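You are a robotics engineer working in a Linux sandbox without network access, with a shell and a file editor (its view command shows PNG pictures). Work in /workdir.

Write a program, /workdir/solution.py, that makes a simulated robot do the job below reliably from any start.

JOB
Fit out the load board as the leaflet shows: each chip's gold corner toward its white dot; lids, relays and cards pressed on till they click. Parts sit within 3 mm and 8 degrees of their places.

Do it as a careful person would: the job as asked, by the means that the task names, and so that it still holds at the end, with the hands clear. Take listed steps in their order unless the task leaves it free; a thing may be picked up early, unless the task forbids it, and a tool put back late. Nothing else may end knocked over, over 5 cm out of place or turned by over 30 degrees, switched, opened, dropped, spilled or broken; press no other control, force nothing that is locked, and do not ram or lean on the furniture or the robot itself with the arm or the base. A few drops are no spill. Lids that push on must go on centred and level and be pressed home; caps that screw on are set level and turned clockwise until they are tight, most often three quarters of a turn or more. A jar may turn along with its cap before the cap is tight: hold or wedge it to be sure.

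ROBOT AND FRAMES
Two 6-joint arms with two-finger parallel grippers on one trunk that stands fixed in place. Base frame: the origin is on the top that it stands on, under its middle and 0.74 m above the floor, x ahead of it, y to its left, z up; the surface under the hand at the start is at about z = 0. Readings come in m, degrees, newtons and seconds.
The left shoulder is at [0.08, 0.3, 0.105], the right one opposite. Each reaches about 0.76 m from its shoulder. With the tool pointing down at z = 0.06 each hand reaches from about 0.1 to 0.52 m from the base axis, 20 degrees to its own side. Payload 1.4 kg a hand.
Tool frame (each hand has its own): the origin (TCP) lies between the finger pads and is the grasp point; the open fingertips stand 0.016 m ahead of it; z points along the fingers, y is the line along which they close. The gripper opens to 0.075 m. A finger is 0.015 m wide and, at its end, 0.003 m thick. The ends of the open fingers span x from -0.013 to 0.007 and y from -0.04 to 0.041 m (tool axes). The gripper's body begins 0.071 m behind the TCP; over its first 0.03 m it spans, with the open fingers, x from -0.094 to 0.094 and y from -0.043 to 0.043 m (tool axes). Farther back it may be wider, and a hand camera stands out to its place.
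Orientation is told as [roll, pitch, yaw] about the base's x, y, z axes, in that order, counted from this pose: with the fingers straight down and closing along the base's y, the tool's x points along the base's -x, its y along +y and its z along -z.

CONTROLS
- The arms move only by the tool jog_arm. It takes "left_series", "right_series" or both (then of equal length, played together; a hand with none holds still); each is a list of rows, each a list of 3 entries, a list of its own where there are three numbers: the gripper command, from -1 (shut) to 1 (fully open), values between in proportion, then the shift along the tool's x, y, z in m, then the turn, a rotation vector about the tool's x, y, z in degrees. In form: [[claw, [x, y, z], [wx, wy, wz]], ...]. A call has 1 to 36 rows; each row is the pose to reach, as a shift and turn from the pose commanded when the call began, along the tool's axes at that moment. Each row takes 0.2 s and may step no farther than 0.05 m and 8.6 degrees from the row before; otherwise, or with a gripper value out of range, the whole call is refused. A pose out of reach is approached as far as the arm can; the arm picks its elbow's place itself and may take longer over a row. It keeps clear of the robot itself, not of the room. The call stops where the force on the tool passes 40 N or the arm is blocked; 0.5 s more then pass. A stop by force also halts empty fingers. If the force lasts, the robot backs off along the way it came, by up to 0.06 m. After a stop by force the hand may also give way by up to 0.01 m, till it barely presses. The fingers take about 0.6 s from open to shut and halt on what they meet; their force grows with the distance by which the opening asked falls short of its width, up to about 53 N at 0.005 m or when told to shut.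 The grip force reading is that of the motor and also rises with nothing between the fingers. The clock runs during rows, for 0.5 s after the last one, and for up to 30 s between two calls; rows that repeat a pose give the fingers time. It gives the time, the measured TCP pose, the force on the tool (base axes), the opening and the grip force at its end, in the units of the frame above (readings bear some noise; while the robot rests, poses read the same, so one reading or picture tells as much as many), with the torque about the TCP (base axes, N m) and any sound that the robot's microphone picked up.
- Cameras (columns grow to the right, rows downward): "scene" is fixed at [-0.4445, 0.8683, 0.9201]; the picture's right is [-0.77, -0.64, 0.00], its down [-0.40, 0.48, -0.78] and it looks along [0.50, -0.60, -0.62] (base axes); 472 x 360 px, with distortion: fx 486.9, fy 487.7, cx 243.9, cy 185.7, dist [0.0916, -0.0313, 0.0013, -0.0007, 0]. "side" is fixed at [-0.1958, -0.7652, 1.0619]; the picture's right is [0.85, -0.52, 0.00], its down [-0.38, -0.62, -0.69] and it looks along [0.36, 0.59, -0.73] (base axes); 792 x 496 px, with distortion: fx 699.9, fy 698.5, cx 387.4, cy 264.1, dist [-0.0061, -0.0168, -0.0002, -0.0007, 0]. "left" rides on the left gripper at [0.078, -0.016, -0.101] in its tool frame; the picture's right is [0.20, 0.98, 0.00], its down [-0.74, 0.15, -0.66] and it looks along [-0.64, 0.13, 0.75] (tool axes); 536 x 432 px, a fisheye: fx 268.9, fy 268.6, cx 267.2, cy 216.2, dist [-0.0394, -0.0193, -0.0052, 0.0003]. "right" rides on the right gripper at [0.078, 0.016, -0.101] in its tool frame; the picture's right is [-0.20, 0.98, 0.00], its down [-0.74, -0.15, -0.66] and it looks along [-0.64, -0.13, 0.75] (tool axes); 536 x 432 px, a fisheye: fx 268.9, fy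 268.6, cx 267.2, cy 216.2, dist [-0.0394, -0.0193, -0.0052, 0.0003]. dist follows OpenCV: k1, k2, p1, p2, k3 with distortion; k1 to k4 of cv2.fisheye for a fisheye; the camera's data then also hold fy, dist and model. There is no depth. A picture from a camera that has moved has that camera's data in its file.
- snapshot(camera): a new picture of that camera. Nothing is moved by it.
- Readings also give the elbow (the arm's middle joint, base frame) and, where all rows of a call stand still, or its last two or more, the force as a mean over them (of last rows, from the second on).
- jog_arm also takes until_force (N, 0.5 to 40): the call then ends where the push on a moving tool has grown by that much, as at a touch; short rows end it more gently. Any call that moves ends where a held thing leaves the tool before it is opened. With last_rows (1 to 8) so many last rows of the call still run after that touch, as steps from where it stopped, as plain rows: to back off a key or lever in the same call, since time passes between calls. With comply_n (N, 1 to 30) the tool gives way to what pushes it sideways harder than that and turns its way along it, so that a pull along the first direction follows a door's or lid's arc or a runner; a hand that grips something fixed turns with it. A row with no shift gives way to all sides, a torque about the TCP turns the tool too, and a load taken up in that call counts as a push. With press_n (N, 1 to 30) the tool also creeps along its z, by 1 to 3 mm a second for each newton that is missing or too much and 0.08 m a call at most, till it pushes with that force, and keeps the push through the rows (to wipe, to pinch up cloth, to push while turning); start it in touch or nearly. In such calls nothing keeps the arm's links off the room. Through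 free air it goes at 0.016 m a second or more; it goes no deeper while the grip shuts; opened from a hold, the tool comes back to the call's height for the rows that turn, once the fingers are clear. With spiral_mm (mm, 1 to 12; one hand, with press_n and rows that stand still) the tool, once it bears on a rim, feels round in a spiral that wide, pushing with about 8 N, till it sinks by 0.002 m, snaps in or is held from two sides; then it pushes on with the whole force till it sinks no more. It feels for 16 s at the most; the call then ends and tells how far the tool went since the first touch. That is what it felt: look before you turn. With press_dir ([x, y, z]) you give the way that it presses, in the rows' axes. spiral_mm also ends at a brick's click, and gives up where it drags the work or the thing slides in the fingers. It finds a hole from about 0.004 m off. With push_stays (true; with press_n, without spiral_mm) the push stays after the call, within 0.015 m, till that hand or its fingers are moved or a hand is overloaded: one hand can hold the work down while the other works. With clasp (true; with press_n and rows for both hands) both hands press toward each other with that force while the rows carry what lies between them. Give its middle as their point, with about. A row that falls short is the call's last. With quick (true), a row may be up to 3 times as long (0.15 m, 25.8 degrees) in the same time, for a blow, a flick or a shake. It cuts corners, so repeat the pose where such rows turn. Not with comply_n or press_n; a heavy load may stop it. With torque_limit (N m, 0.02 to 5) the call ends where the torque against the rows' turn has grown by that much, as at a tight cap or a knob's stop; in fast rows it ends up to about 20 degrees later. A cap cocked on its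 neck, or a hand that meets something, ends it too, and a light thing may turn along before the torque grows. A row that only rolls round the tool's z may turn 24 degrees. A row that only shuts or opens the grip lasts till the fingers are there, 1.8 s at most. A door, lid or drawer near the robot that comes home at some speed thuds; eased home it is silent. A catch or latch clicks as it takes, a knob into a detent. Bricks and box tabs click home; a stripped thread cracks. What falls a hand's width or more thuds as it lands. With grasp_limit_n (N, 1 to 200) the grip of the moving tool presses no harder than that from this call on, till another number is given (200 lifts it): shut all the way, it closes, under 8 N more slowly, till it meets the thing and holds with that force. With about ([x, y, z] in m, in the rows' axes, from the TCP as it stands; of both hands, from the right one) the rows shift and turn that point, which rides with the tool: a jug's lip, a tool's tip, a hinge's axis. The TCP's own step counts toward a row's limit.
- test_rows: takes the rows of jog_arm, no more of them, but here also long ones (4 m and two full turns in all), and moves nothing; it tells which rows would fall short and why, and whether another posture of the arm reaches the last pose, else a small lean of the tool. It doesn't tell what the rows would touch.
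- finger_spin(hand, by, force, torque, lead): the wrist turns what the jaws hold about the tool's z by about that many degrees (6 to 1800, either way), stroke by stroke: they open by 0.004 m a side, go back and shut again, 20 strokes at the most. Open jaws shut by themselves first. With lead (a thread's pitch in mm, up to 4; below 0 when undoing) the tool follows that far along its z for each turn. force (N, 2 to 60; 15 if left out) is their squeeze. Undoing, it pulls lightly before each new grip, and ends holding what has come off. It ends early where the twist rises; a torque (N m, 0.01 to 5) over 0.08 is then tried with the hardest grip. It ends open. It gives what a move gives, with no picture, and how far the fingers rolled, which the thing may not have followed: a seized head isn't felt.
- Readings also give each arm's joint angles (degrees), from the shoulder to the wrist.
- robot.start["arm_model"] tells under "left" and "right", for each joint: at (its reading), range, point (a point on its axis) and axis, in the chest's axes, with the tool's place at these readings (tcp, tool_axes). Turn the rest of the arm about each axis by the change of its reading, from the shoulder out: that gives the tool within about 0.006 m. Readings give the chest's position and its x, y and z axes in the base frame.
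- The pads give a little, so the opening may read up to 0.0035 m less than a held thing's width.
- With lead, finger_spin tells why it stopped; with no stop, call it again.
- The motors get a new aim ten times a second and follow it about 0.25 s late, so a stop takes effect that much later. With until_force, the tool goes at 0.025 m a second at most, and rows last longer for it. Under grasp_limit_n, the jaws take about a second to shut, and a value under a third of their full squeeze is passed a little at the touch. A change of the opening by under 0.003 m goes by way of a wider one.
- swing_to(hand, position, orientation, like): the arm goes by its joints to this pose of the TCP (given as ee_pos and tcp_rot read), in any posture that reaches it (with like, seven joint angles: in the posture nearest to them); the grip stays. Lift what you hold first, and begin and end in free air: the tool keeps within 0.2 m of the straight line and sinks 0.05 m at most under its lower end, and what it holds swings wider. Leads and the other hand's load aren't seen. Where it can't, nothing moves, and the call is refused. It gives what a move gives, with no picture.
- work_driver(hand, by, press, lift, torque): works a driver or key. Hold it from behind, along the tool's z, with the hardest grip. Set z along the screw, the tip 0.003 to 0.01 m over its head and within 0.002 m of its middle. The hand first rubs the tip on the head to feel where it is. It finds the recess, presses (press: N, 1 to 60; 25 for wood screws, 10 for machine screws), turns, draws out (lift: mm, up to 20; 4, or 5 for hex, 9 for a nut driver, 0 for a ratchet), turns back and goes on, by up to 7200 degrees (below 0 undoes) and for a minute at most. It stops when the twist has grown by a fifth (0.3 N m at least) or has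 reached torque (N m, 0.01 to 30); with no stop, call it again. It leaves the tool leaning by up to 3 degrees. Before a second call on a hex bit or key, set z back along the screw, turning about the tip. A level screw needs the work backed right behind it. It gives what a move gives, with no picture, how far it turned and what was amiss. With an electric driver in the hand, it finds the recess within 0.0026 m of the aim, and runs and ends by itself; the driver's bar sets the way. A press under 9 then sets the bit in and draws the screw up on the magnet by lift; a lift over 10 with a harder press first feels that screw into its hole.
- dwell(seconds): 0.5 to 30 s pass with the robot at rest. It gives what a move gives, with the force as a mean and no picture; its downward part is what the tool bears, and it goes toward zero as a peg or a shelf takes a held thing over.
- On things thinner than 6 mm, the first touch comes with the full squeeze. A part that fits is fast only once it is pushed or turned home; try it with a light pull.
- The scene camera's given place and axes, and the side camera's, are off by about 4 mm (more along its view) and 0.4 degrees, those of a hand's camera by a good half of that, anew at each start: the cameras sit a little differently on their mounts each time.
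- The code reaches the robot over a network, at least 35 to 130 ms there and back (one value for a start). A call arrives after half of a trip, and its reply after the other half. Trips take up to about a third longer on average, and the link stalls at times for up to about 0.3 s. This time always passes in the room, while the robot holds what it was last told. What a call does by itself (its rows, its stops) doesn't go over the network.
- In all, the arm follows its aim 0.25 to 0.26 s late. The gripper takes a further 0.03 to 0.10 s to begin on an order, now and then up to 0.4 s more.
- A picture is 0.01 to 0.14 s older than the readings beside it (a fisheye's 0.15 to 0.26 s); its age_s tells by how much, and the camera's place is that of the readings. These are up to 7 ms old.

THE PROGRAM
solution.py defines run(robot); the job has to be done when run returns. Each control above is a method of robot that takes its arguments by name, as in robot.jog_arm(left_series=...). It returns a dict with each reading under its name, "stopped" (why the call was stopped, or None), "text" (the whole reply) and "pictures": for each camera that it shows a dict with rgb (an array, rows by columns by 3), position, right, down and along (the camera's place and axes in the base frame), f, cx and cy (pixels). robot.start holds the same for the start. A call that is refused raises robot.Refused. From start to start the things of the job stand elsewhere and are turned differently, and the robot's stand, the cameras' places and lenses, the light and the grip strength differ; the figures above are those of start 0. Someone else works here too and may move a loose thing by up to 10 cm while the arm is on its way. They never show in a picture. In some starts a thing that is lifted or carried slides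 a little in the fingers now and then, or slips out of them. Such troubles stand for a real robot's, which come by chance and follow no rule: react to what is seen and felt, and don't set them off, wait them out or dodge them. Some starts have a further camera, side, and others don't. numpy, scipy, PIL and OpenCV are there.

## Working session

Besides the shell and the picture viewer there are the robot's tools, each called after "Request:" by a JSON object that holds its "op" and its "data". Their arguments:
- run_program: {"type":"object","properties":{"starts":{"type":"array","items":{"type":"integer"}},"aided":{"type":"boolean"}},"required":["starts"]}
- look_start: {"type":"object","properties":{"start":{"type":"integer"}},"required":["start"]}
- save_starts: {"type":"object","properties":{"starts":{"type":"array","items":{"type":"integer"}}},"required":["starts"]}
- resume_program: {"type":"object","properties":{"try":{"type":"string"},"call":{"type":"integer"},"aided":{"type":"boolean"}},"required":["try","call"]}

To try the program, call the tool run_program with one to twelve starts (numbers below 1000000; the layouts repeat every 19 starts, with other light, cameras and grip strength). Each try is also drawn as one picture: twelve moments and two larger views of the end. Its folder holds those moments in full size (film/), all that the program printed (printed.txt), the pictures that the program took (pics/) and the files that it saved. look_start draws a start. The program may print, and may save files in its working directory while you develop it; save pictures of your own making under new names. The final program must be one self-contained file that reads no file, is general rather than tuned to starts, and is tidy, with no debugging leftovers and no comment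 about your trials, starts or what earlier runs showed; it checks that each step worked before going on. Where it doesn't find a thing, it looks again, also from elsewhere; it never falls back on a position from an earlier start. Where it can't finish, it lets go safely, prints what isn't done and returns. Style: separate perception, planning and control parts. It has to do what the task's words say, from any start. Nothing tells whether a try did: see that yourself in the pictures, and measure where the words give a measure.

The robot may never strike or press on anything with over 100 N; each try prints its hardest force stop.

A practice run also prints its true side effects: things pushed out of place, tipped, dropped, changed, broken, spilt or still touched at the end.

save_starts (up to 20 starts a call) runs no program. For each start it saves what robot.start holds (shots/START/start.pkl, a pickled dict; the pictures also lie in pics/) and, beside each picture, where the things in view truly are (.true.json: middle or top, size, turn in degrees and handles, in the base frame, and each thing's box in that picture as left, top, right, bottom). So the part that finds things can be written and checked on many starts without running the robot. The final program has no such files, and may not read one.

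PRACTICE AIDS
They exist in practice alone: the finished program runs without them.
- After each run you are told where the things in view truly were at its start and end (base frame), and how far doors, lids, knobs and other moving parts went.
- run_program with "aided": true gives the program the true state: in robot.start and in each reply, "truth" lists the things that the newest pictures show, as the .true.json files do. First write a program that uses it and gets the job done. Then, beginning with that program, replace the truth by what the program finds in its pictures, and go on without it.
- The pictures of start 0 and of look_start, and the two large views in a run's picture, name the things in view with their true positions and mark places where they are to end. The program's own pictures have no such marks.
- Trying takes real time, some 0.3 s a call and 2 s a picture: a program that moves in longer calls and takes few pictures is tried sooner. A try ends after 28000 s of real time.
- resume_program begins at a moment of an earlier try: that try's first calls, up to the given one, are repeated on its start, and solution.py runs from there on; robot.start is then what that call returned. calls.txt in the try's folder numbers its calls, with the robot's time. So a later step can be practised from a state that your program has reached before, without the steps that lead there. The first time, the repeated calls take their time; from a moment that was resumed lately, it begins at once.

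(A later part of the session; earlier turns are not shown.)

View /workdir/v/sv.png

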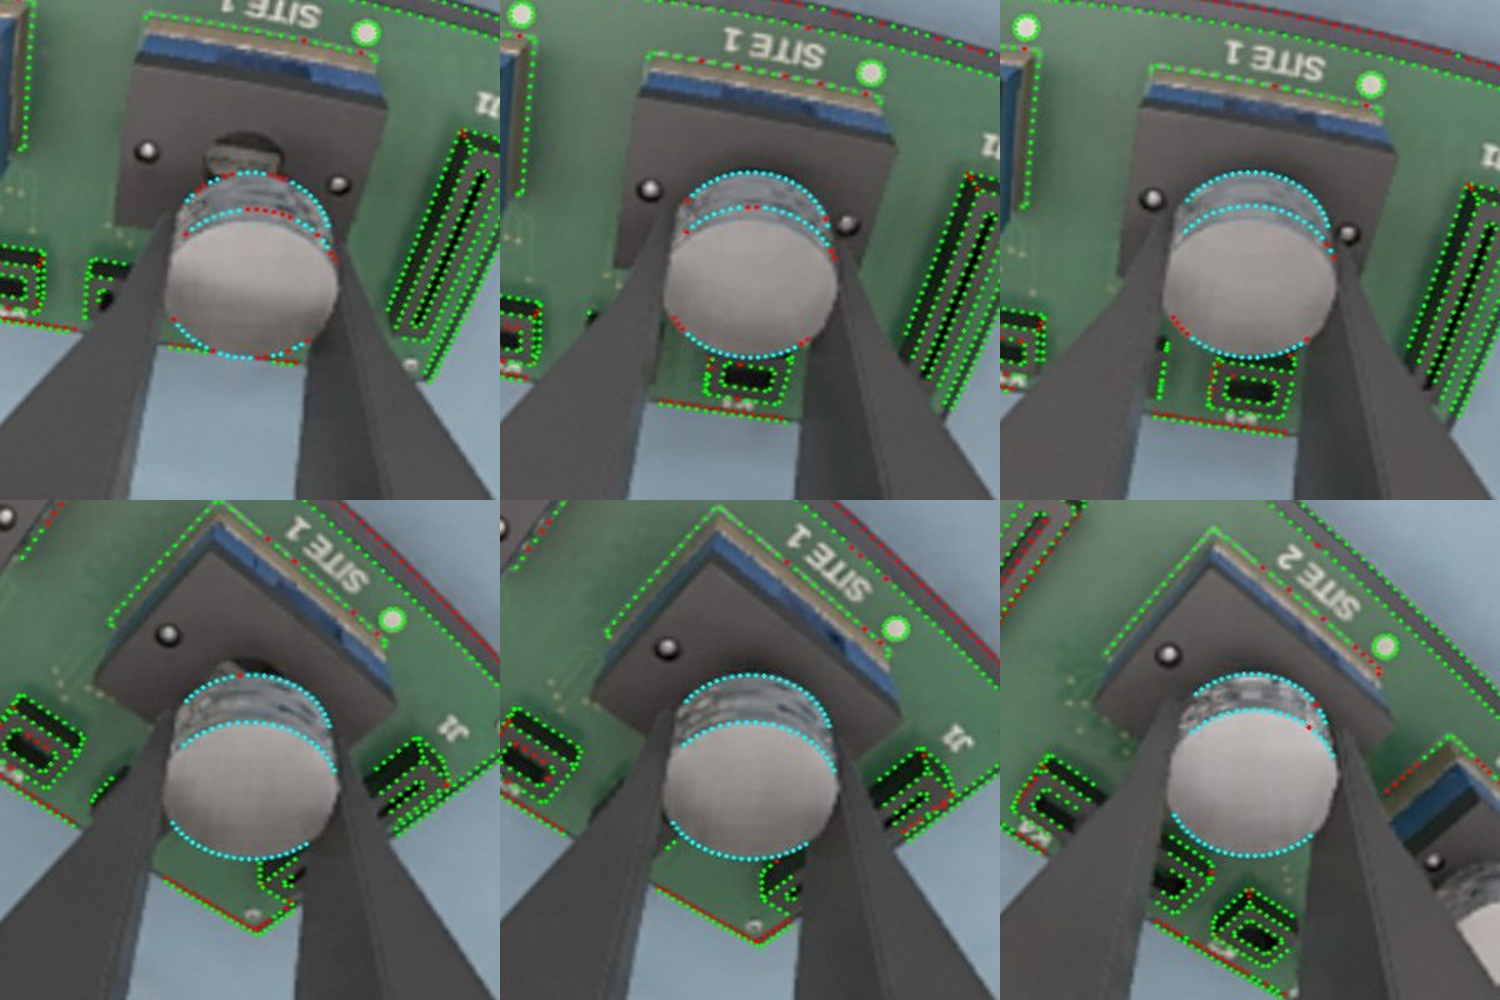

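```bash
cd /workdir; wc -l src/*.py; cat src/m_handling.py
```

```text
   209 src/a_geometry.py
    74 src/b_robot.py
   213 src/c_kit.py
   169 src/d_view.py
   132 src/e_calibration.py
   103 src/f_search.py
   302 src/g_finder.py
   127 src/h_terrain.py
   143 src/i_motion.py
   269 src/j_grasps.py
   103 src/j_touches.py
   159 src/k_arm.py
   252 src/l_survey.py
   338 src/m_handling.py
   135 src/n_job.py
  2728 total
from l_survey import *


# ======================================================================================================================
# Control: taking a part, setting it down and seating it
# ======================================================================================================================

DOWN = np.array([0.0, 0.0, -1.0])
CLICK = "heard: snap"
PRESS_STEP, PRESS_STEPS = 4.0, 7
ENTERED = 2.8
LIGHT_GRIP, FULL_GRIP = 2.5, 200.0


class Lost(Exception):
    """A part is not where it was thought to be."""


def press_till_click(arm, point, floor):
    """Pushes down at a point, harder and harder, till a catch takes or the tool sinks under a floor; tells whether it took."""
    for _ in range(PRESS_STEPS):
        if CLICK in arm.sounds or arm.tool[2, 3] < floor:
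            break
        arm.push(point, PRESS_STEP * DOWN)
        log('   press', arm.tool[:3, 3], arm.reply[arm.hand + '_wrist_force'], CLICK in arm.sounds)  #D
    return CLICK in arm.sounds


class Errand:
    """Work of one hand on one part."""

    def __init__(self, cell, part, hand):
        self.cell, self.part, self.kind, self.hand, self.arm = cell, part, part.kind, hand, cell.arms[hand]
        self.view, self.aim = None, self.arm.tool

    @property
    def dropped(self):
        return False

    def travel(self, tool):
        self.cell.travel(self.hand, self.cell.calibration.joints(self.hand, tool))

    def rise(self, height):
        """Lifts the tool straight up, as far as the arm reaches."""
        reachable = [shift(z=step) @ self.arm.tool for step in np.linspace(height, 0, 8)]
        self.arm.straight(next((tool for tool in reachable
                                if joint_margin(self.cell.calibration.joints(self.hand, tool)) > 0), reachable[-1]))

    def give_up(self):
        self.arm.relax()
        self.rise(np.clip(70 - self.arm.tool[2, 3], 10, 40))

    def let_go(self):
        self.arm.rest()

    def inspect(self, tool, opening):
        """Looks at the part from close by; tells whether it lies about as it was thought to."""
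        self.arm.set_opening(opening)
        self.travel(tool)
        self.view, before = self.arm.look(), self.part.pose
        match = look_closely(self.kind, self.view, before, self.cell.things(self.part))
        log(' inspect', match.quality, tw(invert(before) @ match.pose) if match.pose is not None else '')  #D
        show('inspect ' + self.kind.name, self.view, (self.kind.shape, before if match.pose is None else match.pose, self.cell.things(self.part), False))  #D
        if match.quality < FAIR_MATCH:
            raise Lost(f"the {self.kind.name} is not where it was seen")
        self.part.pose = match.pose
        return norm(match.pose[:3, 3] - before[:3, 3]) < 8 and angle_between(match.pose, before) < 6


class Touching(Errand):
    """Presses on a part or drags it with the fingertips."""

    def __init__(self, cell, part, touch):
        super().__init__(cell, part, touch.hand)
        self.touch = touch

    def drag(self):
        before, way, self.aim = self.part.middle, self.touch.way, self.touch.tool
        self.part.detours += 1
        if not self.inspect(shift(z=LIFT + 10) @ self.touch.tool, self.touch.opening):
            return
        tool = pose(position=self.part.middle - before) @ self.touch.tool
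        self.arm.straight(shift(z=8) @ tool, shift(z=2) @ tool)
        self.arm.settle(shift(z=2) @ tool, 1.2)
        self.arm.straight(shift(z=-11) @ tool, free=False)
        start = self.arm.tool
        log(' touched', tw(invert(tool) @ start), self.arm.reply[self.hand + '_wrist_force'])  #D
        self.arm.follow([self.cell.calibration.joints(self.hand, pose(position=share * way + 11 * DOWN) @ tool)
                         for share in np.linspace(0.05, 1.1, int(norm(way) / 6))], free=False)
        self.part.pose = pose(position=(self.arm.tool - start)[:3, 3] * (1, 1, 0)) @ self.part.pose
        log(' dragged', (self.arm.tool - start)[:3, 3], way)  #D
        self.arm.relax()
        self.rise(LIFT + 10)

    def press(self):
        """Presses a part home; tells whether it clicked."""
        tool = self.touch.tool
        self.arm.set_opening(self.touch.opening)
        self.travel(shift(z=LIFT) @ tool)
        self.view = self.arm.look()
        board = locate_board(self.view, self.cell.board, self.cell.things()[1:])
        tool = (self.cell.board if board is None else board) @ invert(self.cell.board) @ tool
        self.arm.straight(shift(z=10) @ tool)
        self.arm.settle(shift(z=10) @ tool, 0.8)
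        self.arm.sounds = ""
        self.arm.straight(shift(z=-3) @ tool, free=False)
        clicked = press_till_click(self.arm, apply(self.arm.tool, (0, 0, TIP_INNER[2])), tool[2, 3] - 5)
        self.arm.relax()
        self.rise(LIFT + 10)
        return clicked


class Handling(Errand):
    """Takes a part and brings it to its seat or to a place on the way."""

    def __init__(self, cell, part, move):
        super().__init__(cell, part, move.hand)
        self.move, self.grip, self.width = move, move.grip.frame, move.grip.hold.width
        self.board, self.origin, self.gripping = cell.board, part.pose, False

    @property
    def held(self):
        """The part's pose while it is in the hand."""
        return self.arm.tool @ invert(self.grip)

    @property
    def holding(self):
        return self.gripping and self.arm.opening > self.width - 5

    @property
    def dropped(self):
        return self.gripping and not self.holding

    def check_hold(self):
        self.part.pose = self.held
        if not self.holding:
            raise Lost(f"the {self.kind.name} slipped out of the fingers")

    def carry(self, place):
        """Takes the part through free air to a pose."""
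        load = apply(invert(self.grip), self.kind.shape.outline())
        self.cell.travel(self.hand, self.cell.calibration.joints(self.hand, place @ self.grip), load, self.part)
        self.check_hold()

    def approach(self):
        self.aim = self.part.pose @ self.move.skew @ self.grip
        return self.inspect(look_pose(self.aim), self.move.opening)

    def take(self):
        place = self.part.pose @ self.move.skew
        self.origin = place
        tool, rise = place @ self.grip, rise_over(self.cell.terrain(self.part), self.kind, place)
        self.arm.straight(shift(z=14) @ tool, shift(z=1) @ tool)
        self.arm.settle(tool, 0.8)
        log(' down', tw(invert(tool) @ self.arm.tool))  #D
        if self.arm.tool[2, 3] > tool[2, 3] + 3.5 or norm(self.arm.tool[:3, 3] - tool[:3, 3]) > 5:
            raise Stopped("the fingers met something")
        self.arm.set_opening(0)
        log(' closed', self.arm.opening, tw(invert(tool) @ self.arm.tool))  #D
        if not -4.5 < self.arm.opening - self.width < 2.5 + angle_between(self.move.skew, np.eye(4)) / 3:
            raise Stopped("the fingers missed the part")
        slide = to_twist(invert(tool) @ self.arm.tool) * (1, 0, 1, 0, 1, 0)
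        self.grip, self.gripping = self.grip @ from_twist(slide), True
        self.rise(rise + 6)
        self.check_hold()

    def sight_held(self, grips=()):
        """Takes a picture and learns from it how the part sits in the fingers."""
        self.view = self.arm.look()
        keep('held', (self.kind, self.view, self.held))  #D
        fit = locate_held(self.kind, self.view, self.held, [self.arm.tool @ invert(grip) for grip in grips])
        log('  held', fit.support, fit.count, tw(invert(self.arm.tool @ pose(position=PAD_MIDDLE)) @ fit.pose @ invert(self.held) @ self.arm.tool @ pose(position=PAD_MIDDLE)))  #D
        if fit.support > HELD_SUPPORT:
            self.grip = invert(fit.pose) @ self.arm.tool

    def release(self, rise):
        self.arm.relax()
        self.part.pose, self.gripping = self.held, False
        self.arm.set_opening(self.arm.opening + RELEASE_GAP + 1)
        self.rise(rise)

    def set_down(self, place):
        rise, self.aim = rise_over(self.cell.terrain(self.part), self.kind, place), place @ self.grip
        self.carry(shift(z=rise) @ place)
        self.sight_held()
        show('stage ' + self.kind.name, self.view, (self.kind.shape, self.held, (), True))  #D
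        self.arm.straight(shift(z=5) @ place @ self.grip)
        self.arm.settle(shift(z=5) @ place @ self.grip, 1.5, 1)
        self.arm.straight(shift(z=-4) @ place @ self.grip, free=False)
        log(' set down', tw(invert(place) @ self.held), (self.held - place)[:3, 3])  #D
        self.check_hold()
        if self.held[2, 3] - place[2, 3] > 7:
            self.cell.felt.append((self.kind.shape, place))
            raise Stopped("the spot is taken")
        self.release(rise + 10)
        self.part.pose = pose(position=(self.part.pose - place)[:3, 3] * (1, 1, 0)) @ place

    def swivel(self, seat):
        """Turns a card in a light grip till it hangs straight from the fingers, with its foot against its slot's side."""
        start = swivel_way(self.board @ seat, self.grip, [0])[0]
        self.carry(shift(z=rise_over(self.cell.terrain(self.part), self.kind, self.board @ seat)) @ start @ invert(self.grip))
        self.sight_held()
        self.sight_board()
        show('before swivel', self.view, (self.kind.shape, self.held, (), True), (BOARD, self.board, self.cell.seated_things(self.board) + [(self.kind.shape, self.held)], False), z=1.6)  #D
        shares, away = np.linspace(0, 1, 12), np.sign(tilt_of(self.grip)) * (self.board @ seat)[:3, 1]
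        way = swivel_way(self.board @ seat, self.grip, shares)
        self.arm.straight(pose(position=5 * away - 2 * DOWN) @ way[0])
        self.arm.set_opening(0, grasp_limit_n=LIGHT_GRIP)
        log('  loosened', self.offset(seat), self.arm.opening, self.arm.reply[self.hand + '_grip_force'])  #D
        try:
            self.arm.straight(*[pose(position=-4 * away + (7 - 10 * share) * DOWN) @ tool for tool, share in zip(way, shares)],
                              free=False)
            log('  swung', (self.arm.tool - way[-1])[:3, 3], self.arm.opening, self.arm.reply[self.hand + '_grip_force'])  #D
            self.arm.relax()
        finally:
            self.arm.set_opening(0, grasp_limit_n=FULL_GRIP)
        grips = [swivelled(self.grip, share) for share in np.arange(1 + 20 / abs(tilt_of(self.grip)), 0, -0.05)]
        self.grip = swivelled(self.grip)
        self.arm.straight(pose(position=5 * away - 4 * DOWN) @ self.arm.tool, pose(position=5 * away - 20 * DOWN) @ self.arm.tool)
        self.sight_held(grips)
        log('  tilt', tilt_of(self.grip), apply(self.grip, PAD_MIDDLE), 'true', truth(self.arm.robot, self.kind))  #D
        show('after swivel', self.view, (self.kind.shape, self.held, (), True), z=2.5)  #D
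        self.check_hold()

    def sight_board(self):
        """Learns from the last picture where the board is, as this hand sees it."""
        board = locate_board(self.view, self.board, self.cell.seated_things(self.board) + [(self.kind.shape, self.held)])
        log('  board', None if board is None else tw(invert(self.board) @ board))  #D
        self.board = self.board if board is None else board

    def offset(self, seat):
        """Where the held part is, from its seat, in the board's axes."""
        return (invert(self.board) @ self.held - seat)[:3, 3]

    def over(self, seat, height):
        """The tool's pose with the part at a height over its seat."""
        return self.board @ shift(z=height) @ seat @ self.grip

    def line_up(self, seat, height):
        """Brings the part to a height right over its seat, as seen in pictures of both."""
        for looks in range(1, 5):
            self.sight_held()
            self.sight_board()
            others = self.cell.seated_things(self.board) + [(self.kind.shape, self.held)]  #D
            show('seat ' + self.kind.name, self.view, (self.kind.shape, self.held, (), True), (BOARD, self.board, others, False), z=1.6)  #D
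            tool = self.over(seat, height)
            space = self.cell.spaces(self.part)[self.hand]
            if placing_cost(space, self.kind, self.move.grip._replace(frame=self.grip), self.cell.board @ seat) == np.inf:
                raise Stopped("the part has turned in the fingers")
            before = norm(self.offset(seat)[:2])
            for _ in range(3):
                if norm(self.offset(seat)[:2]) > 0.45 or angle_between(self.arm.tool, tool) > 1 or self.offset(seat)[2] > height + 2:
                    self.arm.straight(shift(z=4) @ tool, tool)
                    log('  now', self.offset(seat), angle_between(self.arm.tool, tool))  #D
            self.check_hold()
            if looks > 1 and before < 1.5:
                break

    def lies_under(self, seat, height):
        """Whether the part has clicked, or is in line with its seat and less than a height over it."""
        offset = self.offset(seat)
        return CLICK in self.arm.sounds or (offset[2] < height and norm(offset[:2]) < 3.5)

    def push_till_under(self, seat, height, steps):
        for _ in range(steps):
            if not self.lies_under(seat, height):
                self.arm.push(self.held[:3, 3], PRESS_STEP * DOWN)
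                log('  pushed', self.offset(seat), self.arm.reply[self.hand + '_wrist_force'])  #D

    def push_home(self, seat):
        """Pushes a part that has entered its seat all the way in; tells whether it got there."""
        self.arm.straight(self.over(seat, -3), step=6, free=False)
        log('  home', self.offset(seat), self.arm.reply[self.hand + '_wrist_force'])  #D
        if self.kind.clicks:
            return press_till_click(self.arm, self.held[:3, 3], self.over(seat, -3)[2, 3])
        self.push_till_under(seat, 1.2, 3)
        return self.lies_under(seat, 3)

    def insert(self, seat, entry):
        """Lowers the part into its seat, feeling for the way past the rim or pins if need be; tells whether it is home."""
        self.arm.sounds = ""
        self.arm.straight(self.over(seat, max(-2, entry - 9)), step=3, free=False)
        log('  in', self.offset(seat), entry, self.arm.reply[self.hand + '_wrist_force'])  #D
        self.push_till_under(seat, entry - ENTERED, 1)
        if self.lies_under(seat, entry - ENTERED) and self.push_home(seat):
            return True
        self.check_hold()
        self.arm.relax()
        self.arm.feel_round(DOWN, 5, 3)
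        log('  spiral', self.offset(seat), self.arm.reply[self.hand + '_wrist_force'])  #D
        self.check_hold()
        return self.lies_under(seat, entry - ENTERED / 2) and self.push_home(seat)

    def seat(self, step):
        """Puts the part in its seat and lets go; tells whether it clicked."""
        seat = invert(self.cell.board) @ self.move.goal
        entry = self.kind.entry - step.seat[2, 3]
        for _ in range(2):
            if self.kind in CARDS and abs(tilt_of(self.grip)) > SLIGHT_TILT:
                self.swivel(seat)
        self.aim = self.move.goal @ self.grip
        self.carry(self.board @ shift(z=entry + 12) @ seat)
        for attempt in range(3):
            self.line_up(seat, entry + 2.5)
            if self.insert(seat, entry):
                break
            self.arm.relax()
            if self.kind.clicks and attempt and self.lies_under(seat, entry - ENTERED):
                break
            self.arm.straight(self.over(seat, entry + 8))
        else:
            raise Stopped("the part does not go in")
        self.release(entry + 24)
        log('  released', (invert(self.board) @ self.part.pose - seat)[:3, 3], CLICK in self.arm.sounds)  #D
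        self.part.pose = self.cell.board @ seat
        return CLICK in self.arm.sounds

    def give_up(self):
        """Leaves the part in a safe place and takes the hand away."""
        if self.gripping:
            self.part.pose = self.held
        if not self.holding:
            if self.arm.opening > 3:
                self.arm.set_opening(max(self.move.opening, self.arm.opening))
            super().give_up()
            return
        self.arm.relax()
        self.rise(max(0, rise_over(self.cell.terrain(self.part), self.kind, self.held)))
        place = refuge(self.cell.spaces(self.part)[self.hand], self.kind, self.move.grip._replace(frame=self.grip),
                       self.cell.free_spots(self.part))
        self.set_down(self.origin if place is None else place)

    def let_go(self):
        """Lowers the part straight down onto whatever is there, and opens the fingers."""
        if self.holding:
            gap = self.cell.terrain(self.part).clearance(apply(self.held, self.kind.shape.outline()), 0)
            self.arm.straight(shift(z=-gap - 3) @ self.arm.tool, free=False)
            self.release(LIFT)
```

```bash
cd /workdir; cat src/n_job.py src/l_survey.py
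```

```text
from m_handling import *


# ======================================================================================================================
# Control: the job
# ======================================================================================================================

MOVES_PER_STEP = 14


class Job:
    """Works through the leaflet's steps."""

    def __init__(self, robot):
        self.cell = Cell(robot)
        self.survey = Survey(self.cell)

    def spaces(self, without):
        return {hand: space for hand, space in self.cell.spaces(without).items() if hand in self.cell.hands}

    def choose(self, step):
        """The part to go for next, and the move or drag to make with it."""
        cell = self.cell
        planners = {part: Planner(self.spaces(part), step.kind, part.pose, cell.board @ step.seat)
                    for part in cell.loose if part.kind is step.kind}
        for part in sorted(planners, key=lambda part: planners[part].promise() - part.detours):
            action = plan_action(planners[part], cell.free_spots(part), cell.tray, part.detours)
            if action:
                return part, action
        return None, None

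    def confirm(self, step, view):
        """Whether a step's part shows in its seat, in this picture or else in one from elsewhere."""
        seated = [other for other in self.cell.seated.values() if other is not step]
        if sits_in_seat(step, view, self.cell.board, seated):
            return True
        return any(sits_in_seat(step, other, self.cell.board, seated)
                   for other in self.survey.overlook(apply(self.cell.board @ step.seat, flat_offsets(40, 20)), 2))

    def press_home(self, step, part):
        """Presses on a part that stands in its seat; tells whether it clicked."""
        for _ in range(2):
            touch = plan_press(self.spaces(part), step.kind, part.pose)
            log(' top press', touch and (touch.hand, touch.cost))  #D
            if touch and Touching(self.cell, part, touch).press():
                return True
        return False

    def bring(self, step, errand):
        """Makes one move with a part."""
        part, move = errand.part, errand.move
        if not errand.approach():
            return
        errand.take()
        if not move.final:
            errand.set_down(move.goal)
            part.detours += 1
            return
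        clicked = errand.seat(step) or (step.kind.clicks and self.press_home(step, part))
        if clicked: sits_in_seat(step, errand.arm.look(), self.cell.board, list(self.cell.seated.values()))  #D
        if not clicked and not self.confirm(step, errand.arm.look()):
            raise Lost(f"the {step.kind.name} does not sit in its seat")
        self.cell.loose.remove(part)
        self.cell.seated[step.name] = step

    def advance(self, step):
        """Makes the next move toward a step, and recovers if it goes wrong."""
        part, action = self.choose(step)
        if part is None:
            log('NO PLAN', [p.middle for p in self.cell.loose if p.kind is step.kind])  #D
            self.cell.loose = [other for other in self.cell.loose if other.kind is not step.kind]
            self.survey.hunt(step.kind)
            return
        log(step.name, 'at', part.middle.round(), action.hand, round(action.cost, 1), 'DRAG %s' % action.way if isinstance(action, Touch) else ('final' if action.final else 'stage %s' % action.goal[:3, 3].round(), round(lean_of(part.pose @ action.skew @ action.grip.frame)), round(lean_of(action.goal @ action.grip.frame)), action.grip.hold.width, action.opening))  #D
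        errand = (Touching if isinstance(action, Touch) else Handling)(self.cell, part, action)
        try:
            if isinstance(action, Touch):
                errand.drag()
            else:
                self.bring(step, errand)
        except (Stopped, Lost) as trouble:
            log('TROUBLE', repr(trouble))  #D
            self.recover(errand, trouble)

    def recover(self, errand, trouble):
        """Clears the hand, and looks for the part if it is no longer known where it is."""
        lost = isinstance(trouble, Lost) or errand.dropped
        if not lost:
            self.cell.mishaps[errand.hand].append(errand.aim)
        for way_out in (errand.give_up, errand.give_up, errand.let_go, errand.give_up):
            try:
                way_out()
                break
            except (Stopped, Lost) as again:
                log('TROUBLE again', repr(again))  #D
                lost = lost or errand.dropped
        if lost:
            self.cell.loose.remove(errand.part)
            self.survey.hunt(errand.kind, errand.part.middle, [errand.arm.look()])

    def do(self, step):
        for _ in range(MOVES_PER_STEP):
            if step.name not in self.cell.seated and (step.base is None or step.base in self.cell.seated):
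                try:
                    self.advance(step)
                except Stopped as trouble:
                    log('TROUBLE outside', repr(trouble))  #D
                    print(f"{step.name}: {trouble}")

    def work(self):
        if self.cell.board is None:
            self.survey.run()
            checkpoint(self, 'survey')  #D
        for step in STEPS:
            if step.name not in self.cell.seated:
                self.do(step)
                checkpoint(self, str(STEPS.index(step)), step)  #D

    def finish(self):
        """Takes the hands out of the way, and tells what is left undone."""
        try:
            self.cell.park()
        except Stopped as trouble:
            print(f"The arms could not be parked: {trouble}")
        undone = [step.name for step in STEPS if step.name not in self.cell.seated]
        print("Not done: " + ", ".join(undone) if undone else "The board is fitted out.")


def run(robot):
    job = Job(robot)
    try:
        job.work()
    except (Unfinished, Stopped) as trouble:
        print(f"The job had to be broken off: {trouble}")
    job.finish()
from k_arm import *


# ======================================================================================================================
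# Control: the survey of the table
# ======================================================================================================================

BOARD_IN_SIGHT = 665.0


class Unfinished(Exception):
    """The job, or a step of it, cannot be done."""


class Part:
    """A part that has been found."""

    def __init__(self, kind, place):
        self.kind, self.pose = kind, place
        self.detours = 0

    @property
    def middle(self):
        return apply(self.pose, self.kind.shape.middle())


class Cell:
    """Both arms and what is known of the table."""

    def __init__(self, robot):
        self.calibration = Calibration({hand: read_mount(robot.start, hand) for hand in SIDES})
        self.arms = {hand: Arm(robot, hand, self.calibration) for hand in SIDES}
        self.surroundings, self.heights = Surroundings(), assumed_heights()
        self.tray, self.loose, self.seated = None, [], {}
        self.hands, self.working = list(SIDES), set(SIDES)
        self.mishaps, self.felt = {hand: [] for hand in SIDES}, []

    @property
    def board(self):
        return self.calibration.board

    def seated_things(self, board=None):
        return [(step.kind.shape, (self.board if board is None else board) @ step.seat) for step in self.seated.values()]

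    def things(self, without=None):
        """The shapes and poses of all that is known to be on the table."""
        things = [(shape, place) for shape, place in ((BOARD, self.board), (TRAY, self.tray)) if place is not None]
        return things + self.seated_things() + [(part.kind.shape, part.pose) for part in self.loose if part is not without]

    def missing(self, kind):
        """How many parts of a kind are neither seated nor known to lie somewhere."""
        return (sum(step.kind is kind and step.name not in self.seated for step in STEPS)
                - sum(part.kind is kind for part in self.loose))

    def terrain(self, without=None):
        return Terrain(self.heights, self.things(without) + self.felt)

    def free_spots(self, without=None):
        return free_spots(self.surroundings, self.terrain(without), self.board, 16)

    def spaces(self, without=None):
        terrain = self.terrain(without)
        return {hand: Space(hand, self.calibration, terrain, self.mishaps[hand]) for hand in SIDES}

    def travel(self, hand, joints, load=np.zeros((0, 3)), without=None):
        """Takes an arm to a posture through free air, after parking the other."""
        spaces = self.spaces(without)
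        for other in self.working - {hand}:
            self._travel(spaces[other], parked_joints(other))
        self.working = {hand}
        self._travel(spaces[hand], joints, load)

    def _travel(self, space, joints, load=np.zeros((0, 3))):
        arm = self.arms[space.hand]
        way, clearance = space.route(arm.joints, joints, max(arm.opening, arm.opening_asked), load)
        if clearance < -12:
            raise Stopped("no clear way")
        arm.follow(way)

    def look_from(self, hand, joints):
        self.travel(hand, joints)
        if self.arms[hand].opening_asked < FULL_OPENING:
            self.arms[hand].set_opening(FULL_OPENING)
        return self.arms[hand].look()

    def park(self):
        for hand in sorted(self.working):
            self._travel(self.spaces()[hand], parked_joints(hand))
        self.working = set()


class Survey:
    """Calibrates the arms on the board and looks over the table."""

    def __init__(self, cell):
        self.cell, self.calibration = cell, cell.calibration
        self.views, self.sighted, self.traces, self.decoys = [], [], [], []
        spaces = cell.spaces()
        self.viewpoints = {hand: [joints for joints in viewpoints(hand)
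                                  if spaces[hand].travel_clearance(joints, FULL_OPENING, np.zeros((0, 3))) > 5]
                           for hand in SIDES}

    def take(self, hand, joints):
        self.views.append(self.cell.look_from(hand, joints))
        return self.views[-1]

    def relocate(self):
        for view in self.views:
            self.calibration.locate(view)

    def imagined(self, hand, joints):
        """A view as it would be from a posture, without its picture."""
        view = copy.copy(next(view for view in self.views if view.hand == hand))
        view.camera = self.calibration.tool(hand, joints) @ self.calibration.mount(hand)
        view.to_camera = invert(view.camera)
        return view

    def find_board(self):
        for swing in (20, -15, 50):
            for hand, side in SIDES.items():
                self.take(hand, np.array([-side * swing, -15, 92, 78, 0, 0.0]))
            spots = blob_spots(colour_map(self.views, "green", BOARD_TOP), 124, 250, 1, MAP_CELLS[..., 0] < 400)
            if len(spots) and any(view.shows(spots[0] + flat_offsets(120, 30)).mean() > 0.6 for view in self.views):
                self.calibration.board = shift(*spots[0][:2], BOARD_TOP)
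                return
        raise Unfinished("the board was not found")

    def board_share(self, view):
        """How much of the board a view shows from near enough."""
        spots = apply(self.cell.board, lattice(np.linspace(-60, 60, 4), np.linspace(-120, 120, 7), [0]))
        return view.shows(spots).mean() * (norm(view.eye - self.cell.board[:3, 3]) < 470)

    def sight(self, view):
        """Adds a view of the board to the calibration."""
        if view not in self.sighted and self.board_share(self.calibration.locate(view)) > 0.45:
            fit = sight_board(view, self.cell.board, self.calibration.doubt(view))
            if fit is not None:
                self.calibration.add_board(view, fit)
                self.sighted.append(view)

    def calibration_postures(self, hand, count):
        """The postures with the board well in sight that tell most about the arm's errors."""
        options = []
        for joints in self.viewpoints[hand]:
            view = self.imagined(hand, joints)
            if self.board_share(view) > 0.7:
                camera, twists = self.calibration.camera_jacobian(hand, joints)
                noise = POSE_NOISE * max(1, norm(view.eye - self.cell.board[:3, 3]) / 260) ** 2
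                options.append((joints, (adjoint(invert(camera)) @ twists) / noise[:, None]))
        information, chosen = np.diag(ERROR_SPREADS ** -2), []
        for _ in range(min(count, len(options))):
            gains = [np.linalg.slogdet(information + rows.T @ rows)[1] for _, rows in options]
            joints, rows = options.pop(int(np.argmax(gains)))
            information += rows.T @ rows
            chosen.append(joints)
        return chosen

    def covering_postures(self, wanted, count, views):
        """Postures that add most to the sight of the wanted spots in these views, as pairs of hand and joints."""
        def worth(view):
            return view.shows(wanted) * np.clip((340 / norm(wanted - view.eye)) ** 2 - 0.25, 0, 1)

        options = [(hand, joints) for hand in self.cell.hands for joints in self.viewpoints[hand] if joints[4] == 0]
        worths = np.array([worth(self.imagined(*option)) for option in options])
        cover, chosen = sum((worth(view) for view in views), np.zeros(len(wanted))), []
        while len(chosen) < count:
            gains = (np.exp(-1.5 * cover) * (1 - np.exp(-1.5 * worths))).mean(1)
            if gains.max() < 0.006:
                break
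            chosen.append(options[gains.argmax()])
            cover += worths[gains.argmax()]
            worths[gains.argmax()] = 0
        return chosen

    def in_turn(self, hand, postures):
        """The postures in an order that keeps the way short."""
        postures, here = list(postures), self.cell.arms[hand].joints
        while postures:
            here = postures.pop(int(np.argmin([norm((joints - here) * (2, 1, 1, 1, 1, 1)) for joints in postures])))
            yield here

    def calibrate(self):
        cell = self.cell
        cell.hands = [hand for hand in reversed(SIDES) if norm((cell.board[:3, 3] - arm_base(hand))[:2]) < BOARD_IN_SIGHT]
        for hand in cell.hands:
            for joints in self.in_turn(hand, self.calibration_postures(hand, 6)):
                self.sight(self.take(hand, joints))
            own = [view for view in self.views if view.hand == hand]
            self.calibration.add_fingers(hand, fit_fingers(own, self.calibration.mount(hand)))
            self.relocate()
        cell.hands = [hand for hand in cell.hands if self.calibration.knows(hand)]
        self.views = [view for view in self.views if view.hand in cell.hands]
        if not cell.hands:
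            raise Unfinished("the board was not found")

    def overlook(self, wanted, count, views=()):
        """Takes pictures that, with the given ones, show the wanted spots; returns the new ones."""
        chosen, before = self.covering_postures(wanted, count, views), len(self.views)
        for hand in sorted(SIDES, key=lambda hand: hand not in self.cell.working):
            for joints in self.in_turn(hand, [joints for owner, joints in chosen if owner == hand]):
                self.take(hand, joints)
        return self.views[before:]

    def work_area(self):
        spots = lattice(np.arange(10, 620, 25), np.arange(-560, 561, 25) + self.cell.board[1, 3], [0])
        return spots[np.min([norm(spots - arm_base(hand)) for hand in self.cell.hands], 0) < 660]

    def map_surroundings(self):
        """Works out the heights of all that is not one of the known things."""
        cell = self.cell
        self.traces += cell.things()
        cell.surroundings = Surroundings()
        for view in self.views:
            cell.surroundings.add(view, self.traces)
        cell.heights = cell.surroundings.heights(cell.board)

    def find(self, kind, views, area, least=FAIR_MATCH, thorough=False):
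        """Adds the missing parts of a kind that these pictures show to the loose ones."""
        cell = self.cell
        matches = find_parts(kind, views, cell.board, cell.tray, area, cell.missing(kind), cell.things() + self.decoys, thorough)
        log(' find', kind.name, [(round(m.quality, 2), apply(m.pose, kind.shape.middle()).round().tolist(), round(m.pose[2, 2], 2)) for m in matches]) if thorough or any(m.quality < GOOD_MATCH for m in matches) or len(matches) < cell.missing(kind) else 0  #D
        cell.loose += [Part(kind, match.pose) for match in matches if match.quality > least]

    def hunt(self, kind, spot=None, views=()):
        """Looks for the missing parts of a kind: in the pictures at hand, round a spot, then all over the table."""
        cell, views = self.cell, list(views)
        rounds = [(self.work_area(), 14, True, GOOD_MATCH), (self.work_area(), 0, True, FAIR_MATCH)]
        if spot is not None:
            near = spot * (1, 1, 0) + flat_offsets(130, 26)
            rounds = [(near, 0, norm(MAP_CELLS - near.mean(0)) < 140, GOOD_MATCH),
                      (near, 3, norm(MAP_CELLS - near.mean(0)) < 170, GOOD_MATCH)] + rounds
        for wanted, count, area, least in rounds:
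            if cell.missing(kind) and count:
                views += self.overlook(wanted, count, views)
            if cell.missing(kind) and views:
                self.find(kind, views, area & cell.surroundings.open_area(), least, thorough=True)
        self.map_surroundings()

    def run(self):
        cell = self.cell
        self.find_board()
        self.calibrate()
        self.overlook(self.work_area(), 16, self.views)
        for view in self.views:
            self.sight(view)
        self.relocate()
        tray = find_tray(self.views, cell.board)
        cell.tray = tray.pose if tray.quality > FAIR_MATCH else None
        self.map_surroundings()
        for kind in KINDS:
            self.find(kind, self.views, cell.surroundings.open_area())
        self.map_surroundings()
```

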